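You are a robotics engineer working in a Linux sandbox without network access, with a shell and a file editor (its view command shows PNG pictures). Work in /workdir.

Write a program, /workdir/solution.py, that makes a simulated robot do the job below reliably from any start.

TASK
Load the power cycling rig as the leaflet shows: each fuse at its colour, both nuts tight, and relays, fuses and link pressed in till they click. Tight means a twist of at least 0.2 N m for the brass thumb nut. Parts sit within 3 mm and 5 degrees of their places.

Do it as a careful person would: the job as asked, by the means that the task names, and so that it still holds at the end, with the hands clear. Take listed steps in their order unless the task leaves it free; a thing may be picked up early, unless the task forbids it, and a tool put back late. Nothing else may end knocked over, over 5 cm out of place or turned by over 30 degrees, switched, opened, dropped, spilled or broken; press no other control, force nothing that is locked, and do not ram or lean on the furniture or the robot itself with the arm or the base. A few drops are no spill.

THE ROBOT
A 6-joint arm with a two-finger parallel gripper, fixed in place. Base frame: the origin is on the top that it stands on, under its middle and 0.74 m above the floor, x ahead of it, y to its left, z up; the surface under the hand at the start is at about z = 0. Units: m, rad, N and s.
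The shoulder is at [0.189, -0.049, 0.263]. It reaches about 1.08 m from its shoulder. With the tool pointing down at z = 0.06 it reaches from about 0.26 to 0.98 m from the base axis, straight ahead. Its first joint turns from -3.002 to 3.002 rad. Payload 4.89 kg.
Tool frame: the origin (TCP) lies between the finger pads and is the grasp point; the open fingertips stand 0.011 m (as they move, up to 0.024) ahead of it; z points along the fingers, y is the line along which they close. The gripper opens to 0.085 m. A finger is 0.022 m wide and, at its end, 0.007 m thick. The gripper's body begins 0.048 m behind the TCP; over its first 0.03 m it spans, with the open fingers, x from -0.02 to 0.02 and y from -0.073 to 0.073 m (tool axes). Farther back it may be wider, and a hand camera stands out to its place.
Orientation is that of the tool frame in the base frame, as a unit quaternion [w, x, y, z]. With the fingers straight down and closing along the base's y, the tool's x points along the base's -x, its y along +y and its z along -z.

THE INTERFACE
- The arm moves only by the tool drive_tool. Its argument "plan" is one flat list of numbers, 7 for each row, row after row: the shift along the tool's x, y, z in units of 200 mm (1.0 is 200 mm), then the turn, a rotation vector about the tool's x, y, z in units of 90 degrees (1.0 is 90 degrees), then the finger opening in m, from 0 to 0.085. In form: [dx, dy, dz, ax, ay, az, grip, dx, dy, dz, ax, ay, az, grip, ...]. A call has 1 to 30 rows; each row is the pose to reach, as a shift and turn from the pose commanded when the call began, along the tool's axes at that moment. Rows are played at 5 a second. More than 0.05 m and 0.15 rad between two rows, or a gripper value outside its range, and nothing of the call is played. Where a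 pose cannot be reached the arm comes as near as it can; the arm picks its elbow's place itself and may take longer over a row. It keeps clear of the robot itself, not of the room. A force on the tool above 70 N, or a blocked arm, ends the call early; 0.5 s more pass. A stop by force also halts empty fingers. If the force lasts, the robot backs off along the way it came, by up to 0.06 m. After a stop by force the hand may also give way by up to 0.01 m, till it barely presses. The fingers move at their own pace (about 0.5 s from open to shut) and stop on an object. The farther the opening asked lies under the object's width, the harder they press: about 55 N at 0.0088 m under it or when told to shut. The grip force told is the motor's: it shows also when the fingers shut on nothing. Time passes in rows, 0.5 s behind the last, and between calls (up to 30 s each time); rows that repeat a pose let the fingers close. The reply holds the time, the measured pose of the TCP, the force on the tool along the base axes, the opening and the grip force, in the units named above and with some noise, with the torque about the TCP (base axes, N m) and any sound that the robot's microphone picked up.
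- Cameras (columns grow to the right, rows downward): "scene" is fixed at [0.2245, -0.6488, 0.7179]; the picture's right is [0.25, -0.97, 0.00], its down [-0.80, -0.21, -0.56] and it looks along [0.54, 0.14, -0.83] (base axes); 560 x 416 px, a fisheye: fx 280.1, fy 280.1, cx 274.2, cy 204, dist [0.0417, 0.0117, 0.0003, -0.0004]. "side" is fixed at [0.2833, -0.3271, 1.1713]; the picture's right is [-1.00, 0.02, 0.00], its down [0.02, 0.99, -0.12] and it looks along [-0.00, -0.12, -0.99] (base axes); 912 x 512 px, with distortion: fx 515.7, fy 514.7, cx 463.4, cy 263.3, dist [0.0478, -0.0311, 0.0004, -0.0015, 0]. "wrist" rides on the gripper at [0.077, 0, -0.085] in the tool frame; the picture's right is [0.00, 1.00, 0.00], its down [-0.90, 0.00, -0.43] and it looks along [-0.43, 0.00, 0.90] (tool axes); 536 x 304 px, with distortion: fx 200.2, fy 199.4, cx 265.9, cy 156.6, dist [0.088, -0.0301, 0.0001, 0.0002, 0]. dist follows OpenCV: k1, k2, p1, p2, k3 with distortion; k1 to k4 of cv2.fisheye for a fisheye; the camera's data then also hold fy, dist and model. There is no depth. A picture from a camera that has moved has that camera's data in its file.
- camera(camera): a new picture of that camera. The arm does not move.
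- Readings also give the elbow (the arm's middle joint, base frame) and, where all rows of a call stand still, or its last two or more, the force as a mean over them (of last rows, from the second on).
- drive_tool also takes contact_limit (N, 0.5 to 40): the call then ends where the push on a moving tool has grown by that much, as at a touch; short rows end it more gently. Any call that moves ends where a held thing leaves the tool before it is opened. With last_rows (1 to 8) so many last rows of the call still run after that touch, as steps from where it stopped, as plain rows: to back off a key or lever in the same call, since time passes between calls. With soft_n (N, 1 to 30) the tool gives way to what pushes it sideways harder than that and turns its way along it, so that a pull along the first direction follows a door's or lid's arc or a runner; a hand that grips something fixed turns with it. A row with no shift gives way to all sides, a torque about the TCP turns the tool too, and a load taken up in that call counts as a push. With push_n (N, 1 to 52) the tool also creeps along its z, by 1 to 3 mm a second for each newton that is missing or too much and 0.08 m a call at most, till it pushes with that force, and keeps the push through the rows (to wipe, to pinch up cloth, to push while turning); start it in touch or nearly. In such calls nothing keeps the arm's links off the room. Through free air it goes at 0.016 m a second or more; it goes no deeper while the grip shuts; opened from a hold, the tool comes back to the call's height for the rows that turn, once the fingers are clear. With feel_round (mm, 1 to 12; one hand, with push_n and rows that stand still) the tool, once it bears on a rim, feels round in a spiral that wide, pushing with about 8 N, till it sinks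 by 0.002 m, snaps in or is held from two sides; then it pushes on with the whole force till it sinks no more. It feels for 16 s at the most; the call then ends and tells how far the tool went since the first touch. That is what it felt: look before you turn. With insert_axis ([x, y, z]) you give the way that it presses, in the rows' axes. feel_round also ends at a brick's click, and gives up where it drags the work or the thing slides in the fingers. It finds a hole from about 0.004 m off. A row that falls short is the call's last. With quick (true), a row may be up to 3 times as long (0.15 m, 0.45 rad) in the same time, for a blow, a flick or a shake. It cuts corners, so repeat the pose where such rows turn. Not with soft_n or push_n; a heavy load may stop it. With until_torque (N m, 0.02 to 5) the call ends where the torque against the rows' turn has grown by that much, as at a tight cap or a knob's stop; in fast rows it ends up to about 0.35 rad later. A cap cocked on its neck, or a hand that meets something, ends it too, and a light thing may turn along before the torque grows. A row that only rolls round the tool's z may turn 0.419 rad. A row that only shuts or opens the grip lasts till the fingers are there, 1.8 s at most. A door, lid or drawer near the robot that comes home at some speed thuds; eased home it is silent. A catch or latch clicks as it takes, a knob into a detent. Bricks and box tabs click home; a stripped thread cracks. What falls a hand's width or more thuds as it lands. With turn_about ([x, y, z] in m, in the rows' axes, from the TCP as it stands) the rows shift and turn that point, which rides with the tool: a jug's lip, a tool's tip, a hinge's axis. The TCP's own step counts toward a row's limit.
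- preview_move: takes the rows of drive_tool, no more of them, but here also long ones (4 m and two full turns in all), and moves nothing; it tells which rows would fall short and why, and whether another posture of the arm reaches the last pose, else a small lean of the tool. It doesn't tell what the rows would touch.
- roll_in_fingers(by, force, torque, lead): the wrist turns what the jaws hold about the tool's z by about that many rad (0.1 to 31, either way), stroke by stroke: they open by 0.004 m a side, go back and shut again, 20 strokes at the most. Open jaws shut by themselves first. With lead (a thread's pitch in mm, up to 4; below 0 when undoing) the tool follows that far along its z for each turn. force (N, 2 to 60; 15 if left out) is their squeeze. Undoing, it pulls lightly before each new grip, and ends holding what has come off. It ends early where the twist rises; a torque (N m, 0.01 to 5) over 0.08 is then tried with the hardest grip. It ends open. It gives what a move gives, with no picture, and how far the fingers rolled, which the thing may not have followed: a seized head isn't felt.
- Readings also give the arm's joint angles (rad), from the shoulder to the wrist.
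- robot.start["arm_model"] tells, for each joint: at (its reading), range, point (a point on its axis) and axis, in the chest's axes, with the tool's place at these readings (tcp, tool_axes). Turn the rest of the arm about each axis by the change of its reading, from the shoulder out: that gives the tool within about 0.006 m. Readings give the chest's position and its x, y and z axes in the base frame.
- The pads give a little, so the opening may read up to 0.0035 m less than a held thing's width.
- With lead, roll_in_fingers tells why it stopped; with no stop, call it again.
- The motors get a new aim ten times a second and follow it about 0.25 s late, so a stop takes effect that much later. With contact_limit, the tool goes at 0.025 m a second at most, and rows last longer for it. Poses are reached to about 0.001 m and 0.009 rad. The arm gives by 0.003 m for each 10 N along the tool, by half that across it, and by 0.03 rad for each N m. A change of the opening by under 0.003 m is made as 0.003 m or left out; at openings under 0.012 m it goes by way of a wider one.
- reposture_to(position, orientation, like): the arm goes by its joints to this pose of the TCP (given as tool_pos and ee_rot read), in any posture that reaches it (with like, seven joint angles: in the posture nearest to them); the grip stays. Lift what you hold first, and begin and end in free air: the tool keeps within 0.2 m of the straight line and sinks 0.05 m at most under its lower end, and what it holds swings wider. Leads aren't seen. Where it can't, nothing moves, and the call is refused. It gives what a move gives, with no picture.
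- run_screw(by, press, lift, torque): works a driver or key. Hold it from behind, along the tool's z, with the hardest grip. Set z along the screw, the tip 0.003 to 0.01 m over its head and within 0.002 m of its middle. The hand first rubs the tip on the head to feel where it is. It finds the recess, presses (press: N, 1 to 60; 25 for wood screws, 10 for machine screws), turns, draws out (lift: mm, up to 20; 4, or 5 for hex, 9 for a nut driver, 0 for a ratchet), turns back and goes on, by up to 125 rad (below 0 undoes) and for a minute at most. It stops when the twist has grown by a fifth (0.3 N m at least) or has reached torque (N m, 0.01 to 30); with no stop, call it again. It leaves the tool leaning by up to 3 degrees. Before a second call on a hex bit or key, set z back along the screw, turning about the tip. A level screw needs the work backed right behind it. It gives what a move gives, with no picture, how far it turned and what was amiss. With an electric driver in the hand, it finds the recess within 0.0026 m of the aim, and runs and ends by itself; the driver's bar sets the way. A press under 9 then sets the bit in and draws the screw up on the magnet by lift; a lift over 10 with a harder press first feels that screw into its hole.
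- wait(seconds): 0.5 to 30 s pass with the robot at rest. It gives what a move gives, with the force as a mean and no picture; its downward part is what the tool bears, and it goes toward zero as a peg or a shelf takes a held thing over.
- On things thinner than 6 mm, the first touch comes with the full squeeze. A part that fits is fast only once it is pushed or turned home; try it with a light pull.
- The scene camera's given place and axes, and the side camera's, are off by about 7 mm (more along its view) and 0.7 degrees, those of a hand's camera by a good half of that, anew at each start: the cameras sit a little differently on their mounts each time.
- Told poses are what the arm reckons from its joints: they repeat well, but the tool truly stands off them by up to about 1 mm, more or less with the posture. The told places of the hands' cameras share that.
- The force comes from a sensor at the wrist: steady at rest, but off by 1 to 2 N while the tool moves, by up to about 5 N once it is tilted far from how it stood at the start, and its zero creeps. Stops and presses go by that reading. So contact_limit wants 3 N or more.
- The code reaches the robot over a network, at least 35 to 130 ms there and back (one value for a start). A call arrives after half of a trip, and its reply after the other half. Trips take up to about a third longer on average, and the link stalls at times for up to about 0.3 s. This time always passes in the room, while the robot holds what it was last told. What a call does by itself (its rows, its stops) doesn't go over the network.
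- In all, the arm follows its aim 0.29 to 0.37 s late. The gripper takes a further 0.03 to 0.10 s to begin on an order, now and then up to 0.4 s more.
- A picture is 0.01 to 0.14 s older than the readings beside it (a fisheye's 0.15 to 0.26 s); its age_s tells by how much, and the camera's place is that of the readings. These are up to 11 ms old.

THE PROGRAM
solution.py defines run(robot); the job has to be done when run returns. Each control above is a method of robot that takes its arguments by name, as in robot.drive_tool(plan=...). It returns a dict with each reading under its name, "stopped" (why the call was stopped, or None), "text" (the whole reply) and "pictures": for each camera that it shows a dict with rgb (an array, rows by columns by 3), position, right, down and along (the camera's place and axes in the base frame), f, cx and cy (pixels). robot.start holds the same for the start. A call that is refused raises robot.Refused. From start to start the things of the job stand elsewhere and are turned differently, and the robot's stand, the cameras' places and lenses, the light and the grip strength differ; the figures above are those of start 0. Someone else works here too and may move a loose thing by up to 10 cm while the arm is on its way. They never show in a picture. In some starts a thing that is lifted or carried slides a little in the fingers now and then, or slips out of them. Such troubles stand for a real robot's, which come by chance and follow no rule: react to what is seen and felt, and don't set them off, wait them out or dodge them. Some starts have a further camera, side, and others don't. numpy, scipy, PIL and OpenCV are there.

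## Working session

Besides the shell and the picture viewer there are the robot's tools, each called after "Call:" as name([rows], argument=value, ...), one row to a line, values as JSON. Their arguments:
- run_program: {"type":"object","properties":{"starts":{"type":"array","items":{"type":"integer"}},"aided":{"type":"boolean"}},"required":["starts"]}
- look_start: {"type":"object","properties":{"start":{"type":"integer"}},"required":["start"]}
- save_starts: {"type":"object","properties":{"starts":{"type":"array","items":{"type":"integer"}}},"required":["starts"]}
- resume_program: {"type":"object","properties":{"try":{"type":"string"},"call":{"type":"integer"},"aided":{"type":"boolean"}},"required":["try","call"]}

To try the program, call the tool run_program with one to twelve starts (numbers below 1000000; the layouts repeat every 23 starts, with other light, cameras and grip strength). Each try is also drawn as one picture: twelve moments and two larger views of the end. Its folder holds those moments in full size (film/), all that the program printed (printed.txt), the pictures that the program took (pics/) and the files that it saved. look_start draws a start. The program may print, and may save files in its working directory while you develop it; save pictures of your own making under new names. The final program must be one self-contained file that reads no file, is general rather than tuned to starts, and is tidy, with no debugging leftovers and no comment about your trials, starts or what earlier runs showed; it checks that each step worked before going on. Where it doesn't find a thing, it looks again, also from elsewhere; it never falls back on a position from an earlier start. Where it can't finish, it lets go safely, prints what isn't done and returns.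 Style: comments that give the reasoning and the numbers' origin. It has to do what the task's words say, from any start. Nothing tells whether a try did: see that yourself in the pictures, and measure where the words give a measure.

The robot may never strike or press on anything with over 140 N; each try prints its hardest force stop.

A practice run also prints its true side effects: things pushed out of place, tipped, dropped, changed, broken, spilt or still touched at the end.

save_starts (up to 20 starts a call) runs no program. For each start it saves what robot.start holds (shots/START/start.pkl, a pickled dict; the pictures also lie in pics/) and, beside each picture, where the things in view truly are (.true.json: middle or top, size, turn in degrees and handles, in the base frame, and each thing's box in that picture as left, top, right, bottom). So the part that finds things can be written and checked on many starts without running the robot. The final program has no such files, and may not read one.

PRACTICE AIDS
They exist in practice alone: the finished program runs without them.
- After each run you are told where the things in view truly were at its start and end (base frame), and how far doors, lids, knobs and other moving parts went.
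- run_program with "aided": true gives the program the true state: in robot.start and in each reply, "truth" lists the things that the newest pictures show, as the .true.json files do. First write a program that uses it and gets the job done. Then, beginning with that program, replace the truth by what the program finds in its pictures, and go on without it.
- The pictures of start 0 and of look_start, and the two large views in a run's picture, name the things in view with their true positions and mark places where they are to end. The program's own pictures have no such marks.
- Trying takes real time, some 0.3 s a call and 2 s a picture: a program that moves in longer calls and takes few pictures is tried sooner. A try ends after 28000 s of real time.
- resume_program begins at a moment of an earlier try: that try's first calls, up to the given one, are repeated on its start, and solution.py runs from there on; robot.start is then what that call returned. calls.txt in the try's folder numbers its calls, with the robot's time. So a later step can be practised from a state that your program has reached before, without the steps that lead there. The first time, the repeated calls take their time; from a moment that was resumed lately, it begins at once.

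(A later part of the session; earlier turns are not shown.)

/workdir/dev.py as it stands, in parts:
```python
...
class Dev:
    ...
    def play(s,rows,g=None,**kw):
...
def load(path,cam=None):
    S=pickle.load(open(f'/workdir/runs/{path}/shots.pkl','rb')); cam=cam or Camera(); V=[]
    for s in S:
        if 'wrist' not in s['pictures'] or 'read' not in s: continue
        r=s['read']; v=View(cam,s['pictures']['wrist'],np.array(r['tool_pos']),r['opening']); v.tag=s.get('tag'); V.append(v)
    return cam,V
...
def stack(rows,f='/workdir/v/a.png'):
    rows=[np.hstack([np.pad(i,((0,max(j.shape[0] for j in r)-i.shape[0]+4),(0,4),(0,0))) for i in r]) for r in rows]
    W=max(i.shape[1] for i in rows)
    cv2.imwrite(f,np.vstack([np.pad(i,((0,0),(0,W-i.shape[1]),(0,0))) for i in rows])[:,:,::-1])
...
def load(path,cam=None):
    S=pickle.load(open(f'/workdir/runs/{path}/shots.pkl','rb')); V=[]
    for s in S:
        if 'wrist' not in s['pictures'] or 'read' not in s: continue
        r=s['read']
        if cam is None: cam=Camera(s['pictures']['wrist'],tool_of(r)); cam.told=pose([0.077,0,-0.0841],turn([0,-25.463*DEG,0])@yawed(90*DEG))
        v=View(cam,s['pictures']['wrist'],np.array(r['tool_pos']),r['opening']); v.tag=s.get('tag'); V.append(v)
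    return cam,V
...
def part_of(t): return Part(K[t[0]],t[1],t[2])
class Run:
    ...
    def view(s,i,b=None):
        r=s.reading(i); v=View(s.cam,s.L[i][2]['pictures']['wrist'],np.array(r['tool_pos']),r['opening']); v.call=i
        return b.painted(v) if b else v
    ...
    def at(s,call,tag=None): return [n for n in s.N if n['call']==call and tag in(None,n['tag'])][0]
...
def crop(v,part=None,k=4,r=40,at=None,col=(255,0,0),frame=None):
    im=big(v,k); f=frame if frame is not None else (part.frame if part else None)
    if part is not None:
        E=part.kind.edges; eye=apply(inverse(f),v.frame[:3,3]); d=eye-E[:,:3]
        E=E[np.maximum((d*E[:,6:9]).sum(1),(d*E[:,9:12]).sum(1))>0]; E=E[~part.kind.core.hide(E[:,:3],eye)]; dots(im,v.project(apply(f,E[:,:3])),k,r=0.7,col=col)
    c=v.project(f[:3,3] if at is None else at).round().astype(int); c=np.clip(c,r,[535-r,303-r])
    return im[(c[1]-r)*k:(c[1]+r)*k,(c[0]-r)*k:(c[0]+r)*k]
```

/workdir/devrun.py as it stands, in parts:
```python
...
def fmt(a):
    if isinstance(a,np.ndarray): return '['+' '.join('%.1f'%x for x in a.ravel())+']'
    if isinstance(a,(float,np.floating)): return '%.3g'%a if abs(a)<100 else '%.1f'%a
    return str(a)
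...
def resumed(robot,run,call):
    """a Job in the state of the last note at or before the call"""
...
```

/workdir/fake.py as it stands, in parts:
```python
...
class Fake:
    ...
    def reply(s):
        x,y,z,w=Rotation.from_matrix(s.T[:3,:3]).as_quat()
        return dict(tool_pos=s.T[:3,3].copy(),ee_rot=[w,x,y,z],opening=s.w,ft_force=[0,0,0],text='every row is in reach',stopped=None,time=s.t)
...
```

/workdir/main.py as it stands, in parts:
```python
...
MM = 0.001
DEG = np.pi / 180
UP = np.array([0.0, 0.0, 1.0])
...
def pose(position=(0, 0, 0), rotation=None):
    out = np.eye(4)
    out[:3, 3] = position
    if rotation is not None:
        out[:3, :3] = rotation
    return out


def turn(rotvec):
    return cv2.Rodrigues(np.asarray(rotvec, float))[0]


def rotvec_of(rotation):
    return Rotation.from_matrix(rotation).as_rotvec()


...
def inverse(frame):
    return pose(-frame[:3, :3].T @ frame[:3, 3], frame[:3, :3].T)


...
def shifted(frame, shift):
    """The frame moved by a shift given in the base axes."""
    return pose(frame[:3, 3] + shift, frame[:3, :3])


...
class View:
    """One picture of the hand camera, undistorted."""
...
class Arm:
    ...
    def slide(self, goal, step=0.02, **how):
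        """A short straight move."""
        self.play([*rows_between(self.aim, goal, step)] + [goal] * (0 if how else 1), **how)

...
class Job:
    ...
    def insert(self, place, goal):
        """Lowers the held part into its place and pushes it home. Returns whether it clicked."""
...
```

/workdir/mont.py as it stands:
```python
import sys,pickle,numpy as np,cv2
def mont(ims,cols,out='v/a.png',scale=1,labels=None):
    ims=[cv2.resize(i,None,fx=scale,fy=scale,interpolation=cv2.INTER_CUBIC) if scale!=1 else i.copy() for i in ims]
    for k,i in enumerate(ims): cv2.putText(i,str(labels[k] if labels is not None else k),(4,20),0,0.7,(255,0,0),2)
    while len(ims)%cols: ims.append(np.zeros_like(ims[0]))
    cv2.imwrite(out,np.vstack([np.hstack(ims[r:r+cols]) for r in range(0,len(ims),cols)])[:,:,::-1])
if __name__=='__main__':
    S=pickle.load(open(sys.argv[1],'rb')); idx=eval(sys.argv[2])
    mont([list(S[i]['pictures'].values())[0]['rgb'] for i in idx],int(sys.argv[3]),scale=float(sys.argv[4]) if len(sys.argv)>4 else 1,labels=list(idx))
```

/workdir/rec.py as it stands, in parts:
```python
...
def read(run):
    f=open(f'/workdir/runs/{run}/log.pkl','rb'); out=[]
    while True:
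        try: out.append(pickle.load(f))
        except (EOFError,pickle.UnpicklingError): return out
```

```bash
cd /workdir; cat src/65_grasp.py src/70_bench.py
```

```text
# ---------------------------------------------------------------- choosing a grasp

# A way to hold a part: the tool's pose in the part's frame, the width held, how good that is (about 0 to 15),
# which of the WAYS it is, and the gap between each open finger and the part.
GRASP = np.dtype([("tool", float, (4, 4)), ("width", float), ("worth", float), ("way", int), ("play", float)])
# The hand's turns in a part's frame: closing along each axis, either way round, and coming from every 5 degrees.
WAYS = np.array([pose(rotation=np.roll(turn([0, angle, 0]) @ np.diag([sign, sign, 1]), axis - 1, 0))
                 for axis in range(3) for sign in (1, -1) for angle in np.arange(0, 360, 5) * DEG])
HOVER = 0.045  # the hand comes in from this far
TIGHT, ROOMY = 0.7 * MM, 3 * MM  # the least gap to anything else, about the arm's accuracy, and one that is ample
TAKING, LETTING_GO = (6 * MM, 4 * MM, 2.2 * MM), 2.5 * MM  # the gaps that the open fingers may have


def pad_cover(points, across, along):
    """Middle, spread and area of the points (x, z) that a pad covers, with its end's middle at each place of a grid."""
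    # The pad's outer millimetre doesn't count, since the hand may be that far off.
    beside = np.abs(points[:, 0] - across[:, None]) < PAD_HALF_WIDTH - MM
    behind = np.abs(points[:, 1] - along[:, None] + PAD_LENGTH / 2) < PAD_LENGTH / 2 - MM
    count, *sums = (((beside * weights) @ behind.T).ravel() for weights in (1.0, *points.T, np.sum(points ** 2, 1)))
    x, z, squares = np.array(sums) / np.maximum(count, 1)
    return np.column_stack([x, z]), np.sqrt(np.maximum(squares - x * x - z * z, 0)), count


@functools.lru_cache(500)
def grasps_of(kind, way):
    """The places where the pads hold a kind of part firmly, with the hand turned one of the WAYS."""
    rotation, axis = WAYS[way][:3, :3], np.abs(WAYS[way][:3, 1]).argmax()
    if kind.size[axis] > FULL_OPENING:
        return np.zeros(0, GRASP)
    plane = rotation[:, [0, 2]]
    body = max(kind.boxes, key=lambda box: np.prod(box[1] - box[0])).mean(0) @ plane
    reach = min(kind.size.max() // 0.004 * 2, 40)
    across, along = body[0] + np.arange(-reach, reach + 1, 2) * MM, body[1] + np.arange(-12, 25) * MM
    places = np.array(list(itertools.product(across, along)))
    middles, spreads, counts = zip(*[pad_cover(kind.contacts(axis, side) @ plane, across, along) for side in (0, 1)])
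    # A wide patch bears most twist. It should lie in the pad's middle and the part's, and face its fellow.
    worth = (np.minimum(*spreads) / MM + 0.25 * np.sqrt(np.maximum(*counts)) - 2 * (axis == 2)
             - 0.10 * np.linalg.norm(middles[0] - places + [0, 8 * MM], axis=1) / MM
             - 0.12 * np.linalg.norm(middles[0] - body, axis=1) / MM
             - 0.50 * np.linalg.norm(middles[0] - middles[1], axis=1) / MM)
    firm = (worth > -1) & (np.minimum(*counts) > 3)
    grasps = np.zeros(firm.sum(), GRASP)
    grasps["tool"], grasps["width"], grasps["worth"], grasps["way"] = WAYS[way], kind.size[axis], worth[firm], way
    grasps["tool"][:, :3, 3] = (places[firm] - [0, fingertip(kind.size[axis])]) @ plane.T
    return grasps


def grasps_for(kind, wanted):
    return np.concatenate([np.zeros(0, GRASP)] + [grasps_of(kind, way) for way in np.flatnonzero(wanted)])


def lean_of(tools):
    return angle_between(tools[..., :3, 2], -UP)


def backed_off(tools, distance=HOVER):
    """The hand drawn back from a part: upwards, as far as that slides the pads along its faces."""
    out, closing = tools.copy(), tools[..., :3, 1]
    out[..., :3, 3] += distance * unit(UP - closing * closing[..., 2:])
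    return out


def pad_room(grasps, frame, solids):
    """The gap between the solids and the pads of each grasp, shut on a part at `frame`."""
    room = np.zeros(len(grasps))
    for width in np.unique(grasps["width"]):
        these = grasps["width"] == width
        room[these] = solids.clearance(frame @ grasps["tool"][these], hand_boxes(width)[:2], ROOMY)
    return room


def rated(grasps, frame, solids, plays=()):
    """The grasps that the hand can take on a part at `frame`, with the room there added to their worth.

    With `plays` the best of those is chosen for each; without, the fingers are only to let go."""
    near, around = solids.near(frame[:3, 3], 0.15), solids.near(frame[:3, 3], 0.4)
    shut, tools = pad_room(grasps, frame, near), frame @ grasps["tool"]
    reach = np.minimum(joint_room(tools), joint_room(backed_off(tools)))
    kept = [grasps[:0]]
    for width in np.unique(grasps["width"]):
        these = (grasps["width"] == width) & (shut > TIGHT) & (reach > 0.03)
        some = grasps[these]
        # Play between the open fingers and the part is of use only as far as there is room outside them too.
        rooms = np.array([np.minimum(near.clearance(tools[these], hand_boxes(width + 2 * play), ROOMY), 0.6 * play)
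                          for play in plays or [LETTING_GO]])
        room = np.min([rooms.max(0), shut[these], back_clearance(tools[these], around, 3 * ROOMY) / 3], 0)
        if plays:
            some["play"] = np.take(plays, rooms.argmax(0))
        # Near a joint's end, or leaning far, the arm is less sure to go where it is told.
        some["worth"] += (3 * np.sqrt(np.maximum(room, 0) / MM) + 8 * np.minimum(reach[these], 0.3)
                          - (lean_of(tools[these]) / (40 * DEG)) ** 2)
        kept.append(some[room > TIGHT])
    return np.concatenate(kept)


def best_per_way(grasps, count=1):
    """The best few grasps for each turn of the hand."""
    grasps = grasps[np.lexsort([-grasps["worth"], grasps["way"]])]
    return grasps[np.arange(len(grasps)) - np.searchsorted(grasps["way"], grasps["way"]) < count]


# A part is taken at `start` and let go at `goal`; `place` is None if that is only a spot on the mat.
Move = collections.namedtuple("Move", "start grasp goal place")
STEEPEST_TAKE = 55 * DEG
FIRM = 2  # a grasp worth less than this carries a part, but wouldn't bear the push that fits it


def fitting_moves(part, place, rig, solids):
    """The moves that take a part straight to its place, best first."""
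    kind, moves = part.kind, []
    for start, goal in itertools.product(part.frame @ kind.spins, rig @ place.frame @ kind.twins):
        there = goal @ WAYS
        # The fingers close level and the camera isn't underneath, so that it sees the part over its place.
        grasps = grasps_for(kind, (lean_of(start @ WAYS) < STEEPEST_TAKE) & (lean_of(there) < place.steepest)
                            & (np.abs(there[:, 2, 1]) < 0.1) & (there[:, 2, 0] > -0.12))
        in_tool = np.einsum("nji,ncj->nci", grasps["tool"][:, :3, :3], kind.corners - grasps["tool"][:, None, :3, 3])
        in_sight = np.max((in_tool - CAMERA[:3, 3]) @ [1, 0, -np.tan(SIGHT_AHEAD)], 1, initial=-1) < 0
        grasps = rated(rated(grasps[in_sight & (grasps["worth"] > FIRM)], goal, solids), start, solids, TAKING)
        moves += [Move(start, grasp, goal, place) for grasp in best_per_way(grasps)]
    return sorted(moves, key=lambda move: -move.grasp["worth"])


def taking_ways(part, solids, random):
    """Start poses with the better grasps there: square to the part's faces first, then ever more askew.

    A hand that comes askew opens wider and takes the part by its corners; that does for moving it aside."""
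    for skew in np.linspace(0, 30, 16) * DEG:
        start = nudged(part.frame, np.r_[0, 0, 0, skew * unit(random.normal(size=3))])
        plays = [play + 0.45 * np.sin(skew) * np.median(part.kind.size) for play in TAKING]
        grasps = rated(grasps_for(part.kind, lean_of(start @ WAYS) < STEEPEST_TAKE), start, solids, plays)
        if len(grasps):
            yield start, grasps


def putting_moves(kind, start, grasps, spot, solids):
    """For each way that a part can rest at a spot on the mat, the best move that puts it there; best first."""
    moves, ground = [], Solids([(pose(spot), GROUND[:1])])
    for lying in [rest @ twin[:3, :3] for rest in kind.rests for twin in kind.twins]:
        level = resting(kind, spot, lying)
        some = grasps[lean_of(level @ grasps["tool"]) < 60 * DEG]
        some = best_per_way(some[pad_room(some, level, ground) > 1.5 * MM], 2)
        for yaw in np.arange(0, 360, 30) * DEG:
            goal = resting(kind, spot, yawed(yaw) @ lying)
            fit = rated(some, goal, solids)
            if len(fit) and solids.clearance(shifted(goal, UP * 0.006)[None], kind.boxes, 0.006)[0] > 0.005:
                fit["worth"] -= (goal[2, 3] - spot[2]) / (4 * MM)  # what stands tall may topple as the fingers open
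                moves.append(Move(start, fit[fit["worth"].argmax()], goal, None))
    return sorted(moves, key=lambda move: -move.grasp["worth"])
# ---------------------------------------------------------------- what is known about the bench

# Wide views from above everything on the table (x, y of the TCP), the front right first.
OVERVIEWS = [(0.40, -0.46), (0.62, -0.46), (0.10, -0.65), (0.55, -0.10), (0.50, 0.30)]
OVERVIEW_HEIGHT = 0.35
# Two rows of views, 0.23 m up, show each spot on and round the mat four times or more: x, pitch, ys.
SURVEY = [(0.0, 12 * DEG, (0.32, 0.16, 0, -0.16, -0.32)), (0.21, 25 * DEG, (-0.38, -0.23, -0.08, 0.08, 0.23, 0.38))]
# Fits of parts that are there have a merit of 0.7 to 1.2, those of ghosts stay under 0.55.
LEAST_MERIT, SURE_MERIT = 0.6, 0.9


def tool_for_camera(position, rotation):
    return pose(position - rotation @ CAMERA[:3, 3], rotation)


class Bench:
    """Where the mat, the rig and the parts are, kept up by looking."""

    def __init__(self, arm):
        self.arm, self.mat, self.rig = arm, None, None
        self.loose, self.fitted = [], []  # the first in the base frame, the second in the rig's
        self.random = np.random.default_rng(0)

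    def fixtures(self):
        return [(self.mat, GROUND), (self.mat, HOLDERS), (self.mat @ LEAFLET_FOOT, LEAFLET), (pose(), ROBOT_STAND),
                (self.rig, BOARD + POCKETS + STUDS + SOCKETS)]

    def solids(self, without=None):
        return Solids(self.fixtures() + [part.group for part in self.loose if part is not without]
                      + [(self.rig @ part.frame, part.kind.boxes) for part in self.fitted if part is not without])

    def painted(self, view):
        view.maps = paint_maps(view, self.mat, self.rig)
        return view

    def ground_grid(self, middle, half_x, half_y):
        """Points 4 mm apart on the table, the mat or the board round a spot."""
        grid = plane_grid(pose(middle * [1, 1, 0], self.mat[:3, :3]), np.arange(-half_x, half_x, 0.004),
                          np.arange(-half_y, half_y, 0.004), 0)
        for top, solid in ((MAT_TOP, (self.mat, GROUND)), (BOARD_TOP, (self.rig, BOARD))):
            grid[Solids([solid]).distance(grid * [1, 1, 0] + UP * (top - MM)) < 0, 2] = top
        return grid

    def parts_in(self, views, grid):
        """The loose parts that the views show over a grid, the surest first."""
        ground = Solids([(self.mat, GROUND), (self.rig, BOARD)])
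        fixed = Solids(self.fixtures() + [(self.rig @ part.frame, part.kind.boxes) for part in self.fitted])
        taken = [(self.rig @ part.frame, part.kind.boxes) for part in self.fitted]
        missing = collections.Counter(KIT) - collections.Counter(part.kind for part in self.fitted)
        fits = []
        for kind, count in missing.items():
            # White also shows on the bar, the fuses' blades and in glare, so it gets more tries.
            for spot in spots_of(kind.paints[0], views, grid, count + (14 if "white" == kind.paints[0] else 4)):
                showing = views_of_spot(views, spot + 0.01 * UP)
                sure = Solids(taken + [part.group for part in fits if part.merit > SURE_MERIT])
                if len(showing) > 1 and sure.distance(spot + UP * np.array([[0.006], [0.014], [0.024]])).min() > 2 * MM:
                    near = fixed.near(spot, 0.2)
                    fits.append(best_fit(kind, search_pose(kind, spot, showing, ground, self.random), showing, near))
        parts = []
        for part in sorted(fits, key=lambda part: -part.merit):
            if part.merit > LEAST_MERIT and missing[part.kind] and not part.overlaps(taken):
                parts.append(part)
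                taken.append(part.group)
                missing[part.kind] -= 1
        return parts

    def look_from(self, tool):
        """A view from this pose or, drawn towards the middle of the arm's range, from near it. None if neither works."""
        inwards = unit(tool[:3, 3] * [1, 1, 0]) * np.sign(0.5 - np.hypot(*tool[:2, 3]))
        nearby = [shifted(tool, inwards * far) for far in np.arange(0, 0.3, 0.03)]
        for tool in [tool for tool in nearby if joint_room(tool) > 0.08][:3]:
            if self.arm.travel(tool, self.solids()):
                return self.arm.look()
        return None

    def overview(self, x, y):
        """The board's rough pose from a wide view. One cut off by the picture's edge is looked at again from above."""
        arm = self.arm
        table = Solids([(pose([0, 0, OVERVIEW_HEIGHT - 0.07]), GROUND[:1])])  # all that may stand on it
        arm.slide(shifted(arm.tool, UP * max(0, OVERVIEW_HEIGHT - arm.tool[2, 3])), 0.045)
        for _ in range(3):
            if not arm.travel(pose([x, y, OVERVIEW_HEIGHT], facing_down(np.pi, 20 * DEG)), table):
                return None
            view = arm.look()
            board = find_board(view)
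            if board is None or sample(view.free, view.project(apply(board, corners_of(BOARD[0])))).all():
                return board
            x, y = board[:2, 3] + [0.1, 0]
        return None

    def find_rig(self):
        """Finds the board from above, then fits its place and the camera's mount to views from four sides."""
        for x, y in OVERVIEWS:
            self.rig = self.mat = self.overview(x, y)
            if self.rig is None:
                continue
            middle = apply(self.rig, [0.01, 0, BOARD_TOP])
            pan = joints(pose(middle + 0.1 * UP, facing_down(np.pi)))[0][0]
            views = []
            for yaw, pitch, roll in np.array([(315, 5, 15), (225, -12, 0), (135, 25, -15), (45, -5, 0)]) * DEG:
                rotation = facing_down(pan + yaw, pitch, roll)
                sight = rotation @ CAMERA[:3, :3] @ unit(np.array([0, -0.25, 1]))  # above the fingers in the picture
                views.append(self.look_from(tool_for_camera(middle - 0.18 * sight, rotation)))
            views = [view for view in views if view]
            self.rig = self.mat = calibrate(self.arm.camera, views, self.rig) if len(views) > 2 else None
            if self.rig is not None:
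                return views
        raise Trouble("the rig wasn't found")

    def survey_views(self):
        views = [self.look_from(tool_for_camera(apply(self.mat, [x, y, 0.23]),
                                                self.mat[:3, :3] @ facing_down(np.pi, pitch)))
                 for x, pitch, ys in SURVEY for y in ys]
        return [view for view in views if view]

    def get_to_know(self):
        """The first look round. Returns the colours of the channels' dots."""
        close, wide = self.find_rig(), self.survey_views()
        self.rig = self.mat = refine_mount(self.arm.camera, close + wide, self.rig)
        self.arm.camera.white = mat_colour(wide, self.mat)
        self.survey(wide)
        return dot_colours(close, self.rig)

    def survey(self, views):
        """Finds the loose parts on the mat and on the table round it."""
        grid = self.ground_grid(apply(self.mat, [0.07, 0, 0]), 0.2, 0.52)
        self.loose = self.parts_in([self.painted(view) for view in views], grid)

    def views_round(self, points, count=3):
        """Close views of some points, from directions well apart. The poses are the best of many drawn by chance."""
        solids, middle, drawn = self.solids(), points.mean(0), 800
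        rotations = np.array([facing_down(*angles) for angles in
                              self.random.uniform([0, -30, -25], [360, 40, 25], (drawn, 3)) * DEG])
        # The points' middle is to show in the picture's upper half, clear of the fingers.
        in_camera = self.random.uniform([-0.4, -0.5, 1], [0.4, 0, 1], (drawn, 3))
        sights = np.einsum("nij,nj->ni", rotations @ CAMERA[:3, :3], unit(in_camera))
        distances = self.random.uniform(0.14, 0.32, drawn)
        eyes = middle - sights * distances[:, None]
        tools = np.array([tool_for_camera(*placed) for placed in zip(eyes, rotations)])
        right, down, along = np.einsum("nji,npj->inp", rotations @ CAMERA[:3, :3], points - eyes[:, None])
        zenith = angle_between(sights, -UP)
        good = ((np.abs(right) < 1.1 * along) & (down > -0.65 * along) & (down < 0.15 * along)).all(1)
        good &= (joint_room(tools) > 0.12) & (zenith < 55 * DEG)
        good[good] = hand_clearance(tools[good], FULL_OPENING, solids, 0.05) > 0.045
        fixed = Solids(self.fixtures()).near(middle, 0.2)
        good[good] = [not fixed.hide(middle[None], eye)[0] for eye in eyes[good]]
        views, spread = [], np.full(drawn, 50 * DEG)
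        for _ in range(3 * count):
            way = np.abs(joints(tools)[0] - joints(self.arm.tool)[0]).max(1)
            worth = spread - np.abs(zenith - 32 * DEG) / 2 - 3 * distances - 0.05 * way
            best = np.where(good, worth, -np.inf).argmax()
            if len(views) == count or not good[best]:
                break
            if self.arm.travel(tools[best], solids):
                views.append(self.painted(self.arm.look()))
                spread = np.minimum(spread, angle_between(sights, sights[best]))
            good &= np.linalg.norm(tools - tools[best], axis=(1, 2)) > 0.5
        if len(views) < 2:
            raise Trouble("the hand can't get a close view")
        return views

    def look_closely(self, part):
        """A part as it lies now, and the views that show it. It is None if it isn't there."""
        spot = part.frame[:3, 3]
        self.arm.grip = FULL_OPENING
        views = self.views_round(apply(part.frame, part.kind.corners))
        self.loose = [other for other in self.loose if other is not part]
        for half in (0.05, 0.14):  # someone may have moved it by 0.1 m
            found = self.parts_in(views, self.ground_grid(spot, half, half))
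            self.loose = found + [old for old in self.loose if not old.overlaps([new.group for new in found])]
            same = [new for new in found if new.kind is part.kind]
            if same:
                return min(same, key=lambda new: np.linalg.norm(new.frame[:3, 3] - spot)), views
        return None, views

    def free_spots(self, near, solids):
        """Spots on the mat with room round them and in easy reach, apart from each other, the nearer ones first."""
        spots = plane_grid(self.mat, np.arange(-80, 165, 15) * MM, np.arange(-345, 346, 15) * MM, MAT_TOP).reshape(-1, 3)
        others = Solids([group for group in solids.groups if group[1] is not GROUND])
        worth = (np.minimum(others.distance(spots + 0.01 * UP), 0.055) - 0.08 * np.linalg.norm(spots - near, axis=1)
                 - 0.5 * np.maximum(np.abs(np.linalg.norm((spots - SHOULDER)[:, :2], axis=1) - 0.6) - 0.22, 0))
        for _ in range(4):
            spot = spots[worth.argmax()]
            yield spot
            worth[np.linalg.norm(spots - spot, axis=1) < 0.08] = -1
```

```bash
cd /workdir; cat devrun.py dev.py rec.py show.sh ed.py build.py solution.py
```

```text
"""dev: runs main with logging: notes.txt, notes.pkl, log.pkl"""
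import sys,pickle,time,traceback,os
os.environ['OMP_NUM_THREADS']=os.environ['OPENBLAS_NUM_THREADS']='1'
sys.path.insert(0,'/workdir')
import numpy as np, main, cv2
from rec import Rec
cv2.setNumThreads(1)
def fmt(a):
    if isinstance(a,np.ndarray): return '['+' '.join('%.1f'%x for x in a.ravel())+']'
    if isinstance(a,(float,np.floating)): return '%.3g'%a if abs(a)<100 else '%.1f'%a
    return str(a)
def plain(x):
    if isinstance(x,main.Part): return (x.kind.name,x.frame.copy(),x.merit)
    if isinstance(x,main.View): return ('view',x.call)
    if isinstance(x,(list,tuple)): return [plain(y) for y in x]
    return x
def start(robot):
    r=Rec(robot); job=[]; f=open('notes.txt','w'); g=open('notes.pkl','wb'); t0=time.time()
    J=main.Job.__init__
    def init(s,robot): J(s,robot); job.append(s)
    main.Job.__init__=init
    L=main.Arm.look
    def look(s): v=L(s); v.call=r.n; return v
    main.Arm.look=look
    def note(tag,*a,keep=None):
        j=job[-1]; b=j.bench
        f.write('%d t%.0f r%.0f %s %s\n'%(r.n,j.arm.reply['time'],time.time()-t0,tag,' '.join(map(fmt,a)))); f.flush()
        pickle.dump(dict(call=r.n,tag=tag,args=a,keep=plain(keep),rig=b.rig,mat=b.mat,loose=plain(b.loose),fitted=plain(b.fitted),filled=list(j.filled),held=plain(j.held),mount=j.arm.camera.mount_error,white=j.arm.camera.white,told=j.arm.camera.told,grip=j.arm.grip),g); g.flush()
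    main.note=note
    return r
def run(robot):
    import json
    only=json.load(open('/workdir/only.json')).get(os.getcwd().split('start')[-1]); S=main.leaflet_steps
    if only: main.leaflet_steps=lambda c:[S(c)[k] for k in only]
    try: main.run(start(robot))
    except Exception: print(traceback.format_exc()[-1500:])
def resumed(robot,run,call):
    """a Job in the state of the last note at or before the call"""
    import dev
    N=[n for n in dev.notes(run) if n['call']<=call]; n=N[-1]; st=dev.rec.read(run)[0][2]
    r=start(robot); now=r.start; r.start=st; job=main.Job(r); r.start=now; arm,b=job.arm,job.bench
    L=dev.rec.read(run); i=call
    while L[i][0] in('camera','preview_move'): i-=1
    arm.read(L[i][2]); arm.grip=next(l[1]['plan'][6] for l in L[i::-1] if l[0]=='drive_tool')
    arm.camera.mount_error,arm.camera.white=n['mount'],n['white']; b.rig,b.mat=n['rig'],n['mat']
    b.loose=[dev.part_of(t) for t in n['loose']]; b.fitted=[dev.part_of(t) for t in n['fitted']]; job.filled=dict(zip(n['filled'],b.fitted))
    job.held=dev.part_of(n['held']) if n['held'] else None
    return job,n
import sys,pickle,time
sys.path.insert(0,'/workdir')
from main import *
from rect import truth
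np.set_printoptions(precision=4,suppress=True,linewidth=200)
def layout_of(robot):
    return int(np.argmin([np.linalg.norm(np.array(pickle.load(open(f'/workdir/shots/{s}/start.pkl','rb'))['tool_pos'])-robot.start['tool_pos']) for s in range(23)]))
def rig_of(s):
    b=[t for t in truth(s) if t['name']=='clamp bar'][0]['centre']; return pose([b[0]-0.12,b[1],0])
def tool_of(r):
    w,x,y,z=r['ee_rot']; return pose(r['tool_pos'],Rotation.from_quat([x,y,z,w]).as_matrix())
class Dev:
    def __init__(s,robot): s.r=robot; s.last=robot.start; s.g=0.085; s.shots=[]
    @property
    def T(s): return tool_of(s.last)
    def play(s,rows,g=None,**kw):
        s.g=s.g if g is None else g
        for k in range(0,len(rows),30):
            base=s.T if k==0 else rows[k-1]; plan=[]
            for T in rows[k:k+30]:
                D=inverse(base)@T; plan+=[*(D[:3,3]/0.2),*(rotvec_of(D[:3,:3])/(np.pi/2)),s.g]
            s.last=s.r.drive_tool(plan=[float(x) for x in plan],**kw)
            if s.last['stopped'] or 'out of reach' in s.last['text']:
                print('STOP',s.last['stopped'],[l for l in s.last['text'].split('\n') if 'reach' in l]); break
        return s.last
    def go(s,T,g=None,hold=0,step=0.045,tstep=0.14,**kw):
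        rows=list(straight_rows(s.T,T,step,tstep))
        if len(rows)>21: 
            s.play(rows[:20],g,**kw); rows=list(straight_rows(s.T,T,step,tstep))
        return s.play(rows+[T]*hold,g,**kw)
    def shot(s,tag=None,cam='wrist'):
        r=s.r.camera(camera=cam); r['read']={k:v for k,v in s.last.items() if k!='pictures'}; r['tag']=tag; s.shots.append(r); return r
    def save(s): pickle.dump(s.shots,open('shots.pkl','wb'))
    def say(s,t=''):
        r=s.last; print(t,r['time'],r['tool_pos'],'F',r['ft_force'],'M',r['wrist_torque'],'w',r['opening'],r['grip_force'],r['stopped'],{k:v for k,v in r.items() if k not in ('stopped','text','time','tool_pos','ee_rot','ft_force','mean force','wrist_torque','opening','grip_force','joint angles','elbow',"joints allow a turn about the tool's z of",'chest position','chest axes','pictures','truth')})
straight_rows=rows_between
CAM=pose([0.077,0,-0.0841],turn([0,-25.463*DEG,0])@yawed(90*DEG))
def within_reach(T):
    for k in range(60):
        if joint_room(T)>0.08: return T
        d=unit(T[:3,3]*[1,1,0]); T=shifted(T,d*0.01*(1 if np.hypot(*T[:2,3])<0.5 else -1))
    print('unreachable'); return T
from mont import mont
def load(path,cam=None):
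    S=pickle.load(open(f'/workdir/runs/{path}/shots.pkl','rb')); cam=cam or Camera(); V=[]
    for s in S:
        if 'wrist' not in s['pictures'] or 'read' not in s: continue
        r=s['read']; v=View(cam,s['pictures']['wrist'],np.array(r['tool_pos']),r['opening']); v.tag=s.get('tag'); V.append(v)
    return cam,V
def dots(im,uv,k=1,col=(255,0,0),r=1):
    for u in np.reshape(uv,(-1,2)):
        if abs(u).max()<3000: cv2.circle(im,tuple(np.round(((u+0.5)*k-0.5)*16).astype(int).tolist()),int(r*16),col,-1 if r<2 else 1,cv2.LINE_AA,4)
def big(v,k): return cv2.resize(v.rgb.astype(np.uint8),None,fx=k,fy=k,interpolation=cv2.INTER_CUBIC)
def loadcal(path,L):
    cam,V=load(path); cam.mount_error,rig=pickle.load(open(f'/workdir/cal{L}.pkl','rb')); return cam,V,rig
def ortho(v,F,z,x0,x1,y0,y1,res=0.2,step=10,gamma=0.7):
    uv=v.project(plane_grid(F,np.arange(x0,x1,res)*MM,np.arange(y0,y1,res)*MM,z*MM)).astype(np.float32)
    im=np.clip(cv2.remap(v.rgb,uv,None,cv2.INTER_CUBIC),0,255); im=(255*(im/255.)**gamma).astype(np.uint8)
    for x in np.arange(np.ceil(x0/step)*step,x1,step):
        r=int(round((x-x0)/res)); im[r,::5]=(255,0,0); cv2.putText(im,'%d'%x,(0,r-2),0,0.4,(255,0,255),1)
    for y in np.arange(np.ceil(y0/step)*step,y1,step):
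        r=int(round((y-y0)/res)); im[::5,r]=(255,0,0); cv2.putText(im,'%d'%y,(r+1,10),0,0.4,(255,0,255),1)
    return im
def stack(rows,f='/workdir/v/a.png'):
    rows=[np.hstack([np.pad(i,((0,max(j.shape[0] for j in r)-i.shape[0]+4),(0,4),(0,0))) for i in r]) for r in rows]
    W=max(i.shape[1] for i in rows)
    cv2.imwrite(f,np.vstack([np.pad(i,((0,0),(0,W-i.shape[1]),(0,0))) for i in rows])[:,:,::-1])
import rec
def views_of(run,cam=None):
    """all wrist views of a logged run, with the index of the call"""
    L=rec.read(run); last=L[0][2]; cam=cam or Camera(last['pictures']['wrist'],tool_of(last)); V=[]
    for i,(n,kw,r) in enumerate(L):
        if n in('drive_tool','wait','roll_in_fingers','reposture_to'): last=r
        if n=='camera' and 'wrist' in r['pictures']:
            v=View(cam,r['pictures']['wrist'],np.array(last['tool_pos']),last['opening']); v.call=i; V.append(v)
    return cam,V
def load(path,cam=None):
    S=pickle.load(open(f'/workdir/runs/{path}/shots.pkl','rb')); V=[]
    for s in S:
        if 'wrist' not in s['pictures'] or 'read' not in s: continue
        r=s['read']
        if cam is None: cam=Camera(s['pictures']['wrist'],tool_of(r)); cam.told=pose([0.077,0,-0.0841],turn([0,-25.463*DEG,0])@yawed(90*DEG))
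        v=View(cam,s['pictures']['wrist'],np.array(r['tool_pos']),r['opening']); v.tag=s.get('tag'); V.append(v)
    return cam,V
import os,glob
SETS={s:f'015_start{s}' for s in (23,24,26,27,28,29,30,31,32,34,35,37)}; SETS.update({25:'014_start25',33:'014_start33'})
def dataset(s):
    """camera, [overview, 4 cal, 11 survey], rig"""
    cam,V=load(f'008_start{s}') if s<23 else views_of(SETS[s]); f=f'/workdir/cal{s}.pkl'
    if not os.path.exists(f):
        rig=calibrate(cam,V[1:5],find_board(V[0])); rig=refine_mount(cam,V[1:],rig); pickle.dump((cam.mount_error,rig),open(f,'wb'))
    cam.mount_error,rig=pickle.load(open(f,'rb')); return cam,V,rig
ALL=[0,5,13,15]+sorted(SETS)

def white(v,rig):
    P=plane_grid(rig,np.arange(-110,190,6)*MM,np.arange(-370,370,6)*MM,MAT_TOP).reshape(-1,3)
    uv=v.project(P); c=sample(v.rgb,uv)[sample(v.free,uv)>0]; l=c.sum(1)
    c=c[(l>np.percentile(l,50))&(l<np.percentile(l,85))]
    return np.median(c,0)

K={k.name:k for k in KIT}
def notes(run):
    f=open(f'/workdir/runs/{run}/notes.pkl','rb'); out=[]
    while True:
        try: out.append(pickle.load(f))
        except (EOFError,pickle.UnpicklingError): return out
def part_of(t): return Part(K[t[0]],t[1],t[2])
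class Run:
    def __init__(s,run):
        s.name=run=os.path.basename(glob.glob(f'/workdir/runs/{run}')[0]); s.L=rec.read(run); s.N=notes(run); st=s.L[0][2]; s.cam=Camera(st['pictures']['wrist'],tool_of(st))
        if s.N: s.cam.mount_error=s.N[-1]['mount']; s.cam.white=s.N[-1]['white']
    def reading(s,i):
        while s.L[i][0] in('camera','preview_move'): i-=1
        return s.L[i][2]
    def view(s,i,b=None):
        r=s.reading(i); v=View(s.cam,s.L[i][2]['pictures']['wrist'],np.array(r['tool_pos']),r['opening']); v.call=i
        return b.painted(v) if b else v
    def pics(s,a=0,b=10**9): return [i for i,l in enumerate(s.L) if l[0]=='camera' and a<=i<=b]
    def tagged(s,tag): return [n for n in s.N if n['tag']==tag]
    def at(s,call,tag=None): return [n for n in s.N if n['call']==call and tag in(None,n['tag'])][0]
    def bench(s,n):
        class A: pass
        a=A(); a.camera=s.cam; b=Bench(a); b.mat,b.rig=n['mat'],n['rig']; b.loose=[part_of(t) for t in n['loose']]; b.fitted=[part_of(t) for t in n['fitted']]; return b
def crop(v,part=None,k=4,r=40,at=None,col=(255,0,0),frame=None):
    im=big(v,k); f=frame if frame is not None else (part.frame if part else None)
    if part is not None:
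        E=part.kind.edges; eye=apply(inverse(f),v.frame[:3,3]); d=eye-E[:,:3]
        E=E[np.maximum((d*E[:,6:9]).sum(1),(d*E[:,9:12]).sum(1))>0]; E=E[~part.kind.core.hide(E[:,:3],eye)]; dots(im,v.project(apply(f,E[:,:3])),k,r=0.7,col=col)
    c=v.project(f[:3,3] if at is None else at).round().astype(int); c=np.clip(c,r,[535-r,303-r])
    return im[(c[1]-r)*k:(c[1]+r)*k,(c[0]-r)*k:(c[0]+r)*k]
"""dev: records all calls and replies"""
import pickle,time
class Rec:
    def __init__(s,robot):
        s.r=robot; s.start=robot.start; s.Refused=robot.Refused; s.f=open('log.pkl','wb'); s.n=0; s.put('start',{},robot.start)
    def put(s,n,kw,r): pickle.dump((n,kw,r),s.f); s.f.flush()
    def __getattr__(s,n):
        def call(**kw):
            s.n+=1; r=getattr(s.r,n)(**kw); s.put(n,kw,r); return r
        return call
def read(run):
    f=open(f'/workdir/runs/{run}/log.pkl','rb'); out=[]
    while True:
        try: out.append(pickle.load(f))
        except (EOFError,pickle.UnpicklingError): return out
grep -v -e pregrasp -e ' grip ' runs/$1/notes.txt | cut -d' ' -f1,4- | sed 's/stopped in row//; s/: the force on the tool.*//; s/it sank and bears again, or is h/sank/' | cut -c1-120 | awk -v a=${2:-0} -v b=${3:-99999} '$1>=a && $1<=b'
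def sub(p,*pairs):
    p='/workdir/src/'+p; s=open(p).read()
    for a,b in pairs:
        assert a in s,(p,a)
        s=s.replace(a,b)
    open(p,'w').write(s)
def between(p,a,b,new):
    p='/workdir/src/'+p; s=open(p).read(); i=s.index(a); j=s.index(b,i) if b else len(s)
    open(p,'w').write(s[:i]+new+s[j:])
"""main.py: all sources with the note() calls; final.py: without them"""
import glob,ast
src='\n\n'.join(open(f).read().rstrip()+'\n' for f in sorted(glob.glob('/workdir/src/*.py')))
open('/workdir/main.py','w').write(src+'\n\ndef note(*a,**k): pass\n')
lines=src.split('\n'); drop=set()
for n in ast.walk(ast.parse(src)):
    if isinstance(n,ast.Expr) and isinstance(n.value,ast.Call) and getattr(n.value.func,'id','')=='note': drop|=set(range(n.lineno-1,n.end_lineno))
open('/workdir/final.py','w').write('\n'.join(l for i,l in enumerate(lines) if i not in drop))
import sys
sys.path.insert(0,'/workdir')
from devrun import *
from dev import *
def run(robot):
    job,n=resumed(robot,'017_start39',114); arm=job.arm
    held=part_of(n['keep'][0]); seat=n['rig']@n['keep'][2]@inverse(held.frame)
    def say(t):
        r=arm.reply; d=rotvec_of(arm.tool[:3,:3]@seat[:3,:3].T)/DEG
        print(t,'%.1f'%r['time'],fmt((arm.tool-seat)[:3,3]/MM),fmt(d),fmt(arm.force),fmt(np.array(r['wrist_torque'])*10),arm.stopped[:30],r.get('heard',''))
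    cmd=[arm.tool]
    def go(T,n=3,**k):
        arm.aim=cmd[0]; arm.play([T]*n,**k); cmd[0]=T
    arm.slide(shifted(seat,UP*0.02)); arm.slide(shifted(seat,UP*0.013)); cmd[0]=arm.aim; say('start')
    for h in (11,9,8,7,6,5,4,3,2,0,-2,-4,-6,-8,-10,-12):
        go(shifted(seat,UP*h*MM)); say('h%d'%h)
        if 'snap' in arm.heard or arm.force[2]>50: break
    arm.look()
```

```bash
cd /workdir; cat runs/019_start39/printed.txt | cut -c1-150; ls runs/019_start39 runs/019_start39/pics runs/019_start39/film; bash show.sh 017_start39 90 135; python3 -c "
import json,glob
print(json.load(open(glob.glob('shots/0/pics/*wrist*.true.json')[0] if glob.glob('shots/0/pics/*wrist*.true.json') else glob.glob('shots/0/**/*.true.json',recursive=True)[0])))" | cut -c1-900
```

```text
start 151.4 [-0.3 0.3 13.0] [0.2 -0.2 -0.0] [2.7 -0.2 -0.3] [0.2 2.8 0.0]  
h11 152.8 [-0.4 0.5 10.6] [-0.2 0.4 0.1] [2.8 -0.1 -0.3] [0.2 2.9 0.0]  
h9 154.0 [-0.3 0.5 8.6] [-0.2 0.4 0.1] [2.7 -0.2 -0.3] [0.3 3.1 -0.1]  
h8 155.3 [-0.2 0.1 7.6] [-0.2 0.4 0.1] [2.8 -0.1 -0.2] [0.2 2.8 0.1]  
h7 156.6 [0.0 0.1 7.0] [-0.2 0.5 0.2] [2.8 -0.1 1.7] [0.5 3.5 -0.2]  
h6 157.9 [0.1 0.1 6.7] [-0.2 0.5 0.1] [2.3 0.1 3.1] [0.6 3.5 -0.5]  
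h5 159.2 [0.4 0.3 6.3] [-0.2 0.6 0.1] [2.1 0.6 5.3] [0.8 4.2 -0.6]  
h4 160.5 [0.5 0.1 6.1] [-0.2 0.6 0.1] [1.9 1.0 6.2] [0.8 4.6 -0.4]  
h3 161.8 [0.2 -0.1 5.4] [-0.3 0.8 -0.0] [1.6 1.5 8.2] [0.9 5.2 -0.3]  
h2 163.1 [0.3 -0.3 5.0] [-0.2 1.0 0.1] [1.4 2.5 11.3] [1.1 6.4 -0.3]  
h0 164.4 [0.5 -0.6 4.7] [-0.2 1.1 0.1] [1.0 3.5 15.0] [1.0 6.6 -0.6]  
h-2 165.7 [0.6 -0.4 4.6] [-0.3 1.3 0.1] [1.8 2.4 21.0] [0.5 7.4 -0.3]  
h-4 167.0 [0.7 -0.5 4.5] [-0.3 1.5 -0.0] [1.9 6.2 27.8] [0.8 8.9 -0.9]  
h-6 168.3 [0.8 -0.5 4.4] [-0.3 1.6 -0.0] [0.8 8.2 34.8] [1.3 11.0 -1.4]  
h-8 169.6 [0.9 -0.5 4.3] [-0.4 1.9 0.0] [0.1 10.0 41.2] [1.5 12.0 -2.0]  
h-10 170.9 [1.1 -0.4 3.9] [-0.4 2.1 0.0] [-0.8 11.6 48.1] [1.1 13.8 -1.9]  
h-12 172.1 [1.2 -0.4 3.8] [-0.4 2.3 -0.1] [-1.4 12.2 52.0] [1.0 15.0 -2.1]  
runs/019_start39:
calls.txt
film
film.png
log.pkl
notes.pkl
notes.txt
pics
printed.txt
solution.py

runs/019_start39/film:
00_0s.png
01_12s.png
02_24s.png
03_34s.png
04_73s.png
05_84s.png
06_97s.png
07_109s.png
08_122s.png
09_137s.png
10_155s.png
11_172s.png

runs/019_start39/pics:
134_wrist.json
134_wrist.png
155_wrist.json
155_wrist.png
102 close relay 0.905 [-34.4 -195.9 15.8] [-0.0 -0.3 -0.1] 90.3
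110 move channel 1's relay 18.4 30.3 60
114 hover [-0.0 0.1 0.0] 0.882 [0.8 0.0 -2.6] [-0.0 0.7 0.0]
116 touch [1.6 0.2 8.3] [6.0 -0.7 2.0]  1: th
117 felt [5.7 0.2 -0.7] [4.3 -0.1 12.9]  3: sank 
124 press_home [-3.4 -0.7 -0.5] [-6.9 6.9 25.8]  snap
135 close relay 0.975 [58.5 293.5 15.4] [0.3 0.0 -0.6] 90.7
{'time_s': 0.0, 'things': [{'name': 'test module', 'centre': [0.255, -0.777, 0.015], 'size': [0.04, 0.026, 0.014], 'yaw': -100.0, 'tilt': 0, 'foot_top_z': [0.008, 0.022], 'box': [257, 236, 274, 250]}, {'name': 'heat sink', 'centre': [0.269, -0.682, 0.019], 'size': [0.04, 0.026, 0.022], 'yaw': 45.0, 'tilt': 0, 'foot_top_z': [0.008, 0.03], 'box': [293, 238, 313, 259]}, {'name': 'test module', 'centre': [0.317, -0.624, 0.015], 'size': [0.04, 0.026, 0.014], 'yaw': 83.0, 'tilt': 0, 'foot_top_z': [0.008, 0.022], 'box': [314, 254, 333, 267]}, {'name': 'heat sink', 'centre': [0.308, -0.762, 0.019], 'size': [0.04, 0.026, 0.022], 'yaw': 80.0, 'tilt': 0, 'foot_top_z': [0.008, 0.03], 'box': [263, 251, 280, 267]}, {'name': 'test module', 'centre': [0.451, -0.59, 0.013], 'size': [0.04, 0.026, 0.014], 'yaw': 46.0, 'tilt': 14, 'foot_top_z': [0.0, 0.025], 'box': [327, 287, 338, 298]}, {'name': 'heat sink
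```

```bash
cd /workdir; export OMP_NUM_THREADS=1 OPENBLAS_NUM_THREADS=1; cat > t21.py <<'E'
from dev import *
R=Run('017_start39'); n=R.at(114,'hover'); v=R.view(114)
h0,h1=part_of(n['keep'][0]),part_of(n['keep'][1])
import rec
L=rec.read('019_start39'); i=[k for k,l in enumerate(L) if l[0]=='camera'][-1]; r=L[i-1][2]
w=View(R.cam,L[i][2]['pictures']['wrist'],np.array(r['tool_pos']),r['opening'])
seat=n['rig']@n['keep'][2]
stack([[crop(v,h0,6,50,frame=v.tool@h0.frame),crop(v,h1,6,50,frame=v.tool@h1.frame)],[crop(w,h0,6,50,frame=w.tool@h0.frame),crop(w,h0,6,50,frame=seat)]])
print(h0.frame,h1.frame,w.tool[:3,:3])
E
python3 t21.py
```

```text
[[-0.0003 -0.4982  0.8671 -0.001 ]
 [-1.      0.002   0.0008  0.    ]
 [-0.0021 -0.8671 -0.4982  0.0265]
 [ 0.      0.      0.      1.    ]] [[ 0.0001 -0.5094  0.8605 -0.0002]
 [-1.      0.0016  0.001   0.    ]
 [-0.0019 -0.8605 -0.5094  0.0239]
 [ 0.      0.      0.      1.    ]] [[-0.4698  0.0012 -0.8828]
 [ 0.0055  1.     -0.0015]
 [ 0.8827 -0.0056 -0.4698]]
```

View /workdir/v/a.png

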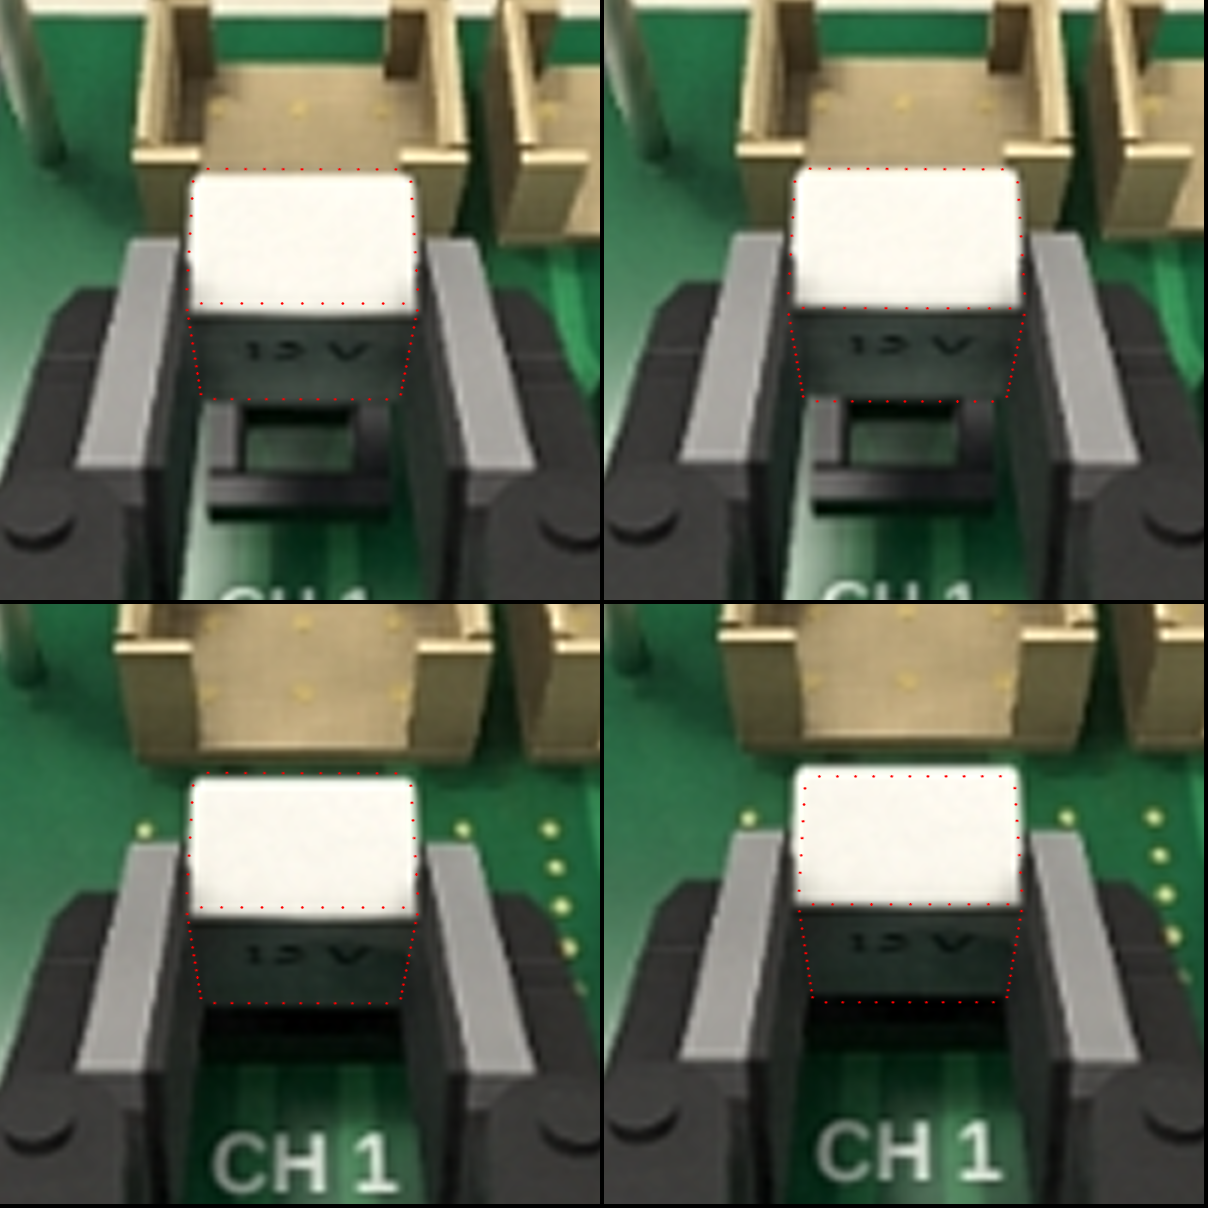

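```bash
cd /workdir; cat > solution.py <<'E'
import sys
sys.path.insert(0,'/workdir')
from devrun import *
from dev import *
def run(robot):
    job,n=resumed(robot,'017_start39',114); arm=job.arm
    held=part_of(n['keep'][0]); seat=n['rig']@n['keep'][2]@inverse(held.frame)
    def tr():
        r=arm.robot.camera(camera='wrist'); c=(n['rig']@n['keep'][2])[:3,3]
        t=min([t for t in r['truth'] if 'relay' in t['name']],key=lambda t:np.linalg.norm(t['centre']-c))
        print('  truth',fmt((t['centre']-c)/MM),t['yaw'],t['tilt'],t['foot_top_z'],t['size'],' model',fmt(((arm.tool@held.frame)[:3,3]-c)/MM))
    def say(t):
        r=arm.reply; d=rotvec_of(arm.tool[:3,:3]@seat[:3,:3].T)/DEG
        print(t,fmt((arm.tool-seat)[:3,3]/MM),fmt(d),fmt(arm.force-zero),fmt((np.array(r['wrist_torque'])-zt)*10),arm.stopped[:30],r.get('heard',''))
    def lower(target,loads,verbose):
        give=np.vstack([np.eye(3)*0.3*MM,np.zeros((3,3))]); cmd=arm.aim; spot=target[:3,3].copy()
        for load in loads:
            spot[2]=arm.tool[2,3]; step=give@(UP*load)
            new=pose(spot-step[:3],turn(-step[3:])@target[:3,:3])
            arm.aim=cmd; arm.play([new]*3); cmd=new; F=arm.force-zero
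            y=np.r_[(arm.tool-cmd)[:3,3],rotvec_of(arm.tool[:3,:3]@cmd[:3,:3].T)]
            give+=np.outer(y-give@F,F)/(F@F+5**2)
            w=F@F/(F@F+5**2); spot+=w*(arm.tool[:3,3]-spot)
            if verbose: say(' L%d'%load)
            if 'snap' in arm.heard: break
        arm.aim=cmd
        if verbose: print(fmt(give[:,2]/MM*10))
    arm.slide(shifted(seat,UP*0.02)); zero=arm.force; zt=np.array(arm.reply['wrist_torque']); tr()
    for dx,dy in ((0,0),(0.8,0),(-0.8,0),(0,0.8),(0,-0.8),(1.6,0),(-1.6,0),(0,1.6),(0,-1.6),(0.5,-0.5)):
        T=shifted(seat,np.array([dx,dy,0])*MM)
        arm.slide(shifted(T,UP*0.016)); arm.slide(shifted(T,UP*0.010)); zero=arm.force
        last=dx==0.5
        lower(T,(6,6,8,8,8,8)+((14,20,26,32,40,48,48) if last else ()),last or (dx,dy)==(0,0)); say('off %.1f %.1f'%(dx,dy)); tr()
E
```

```text
(no output)
```

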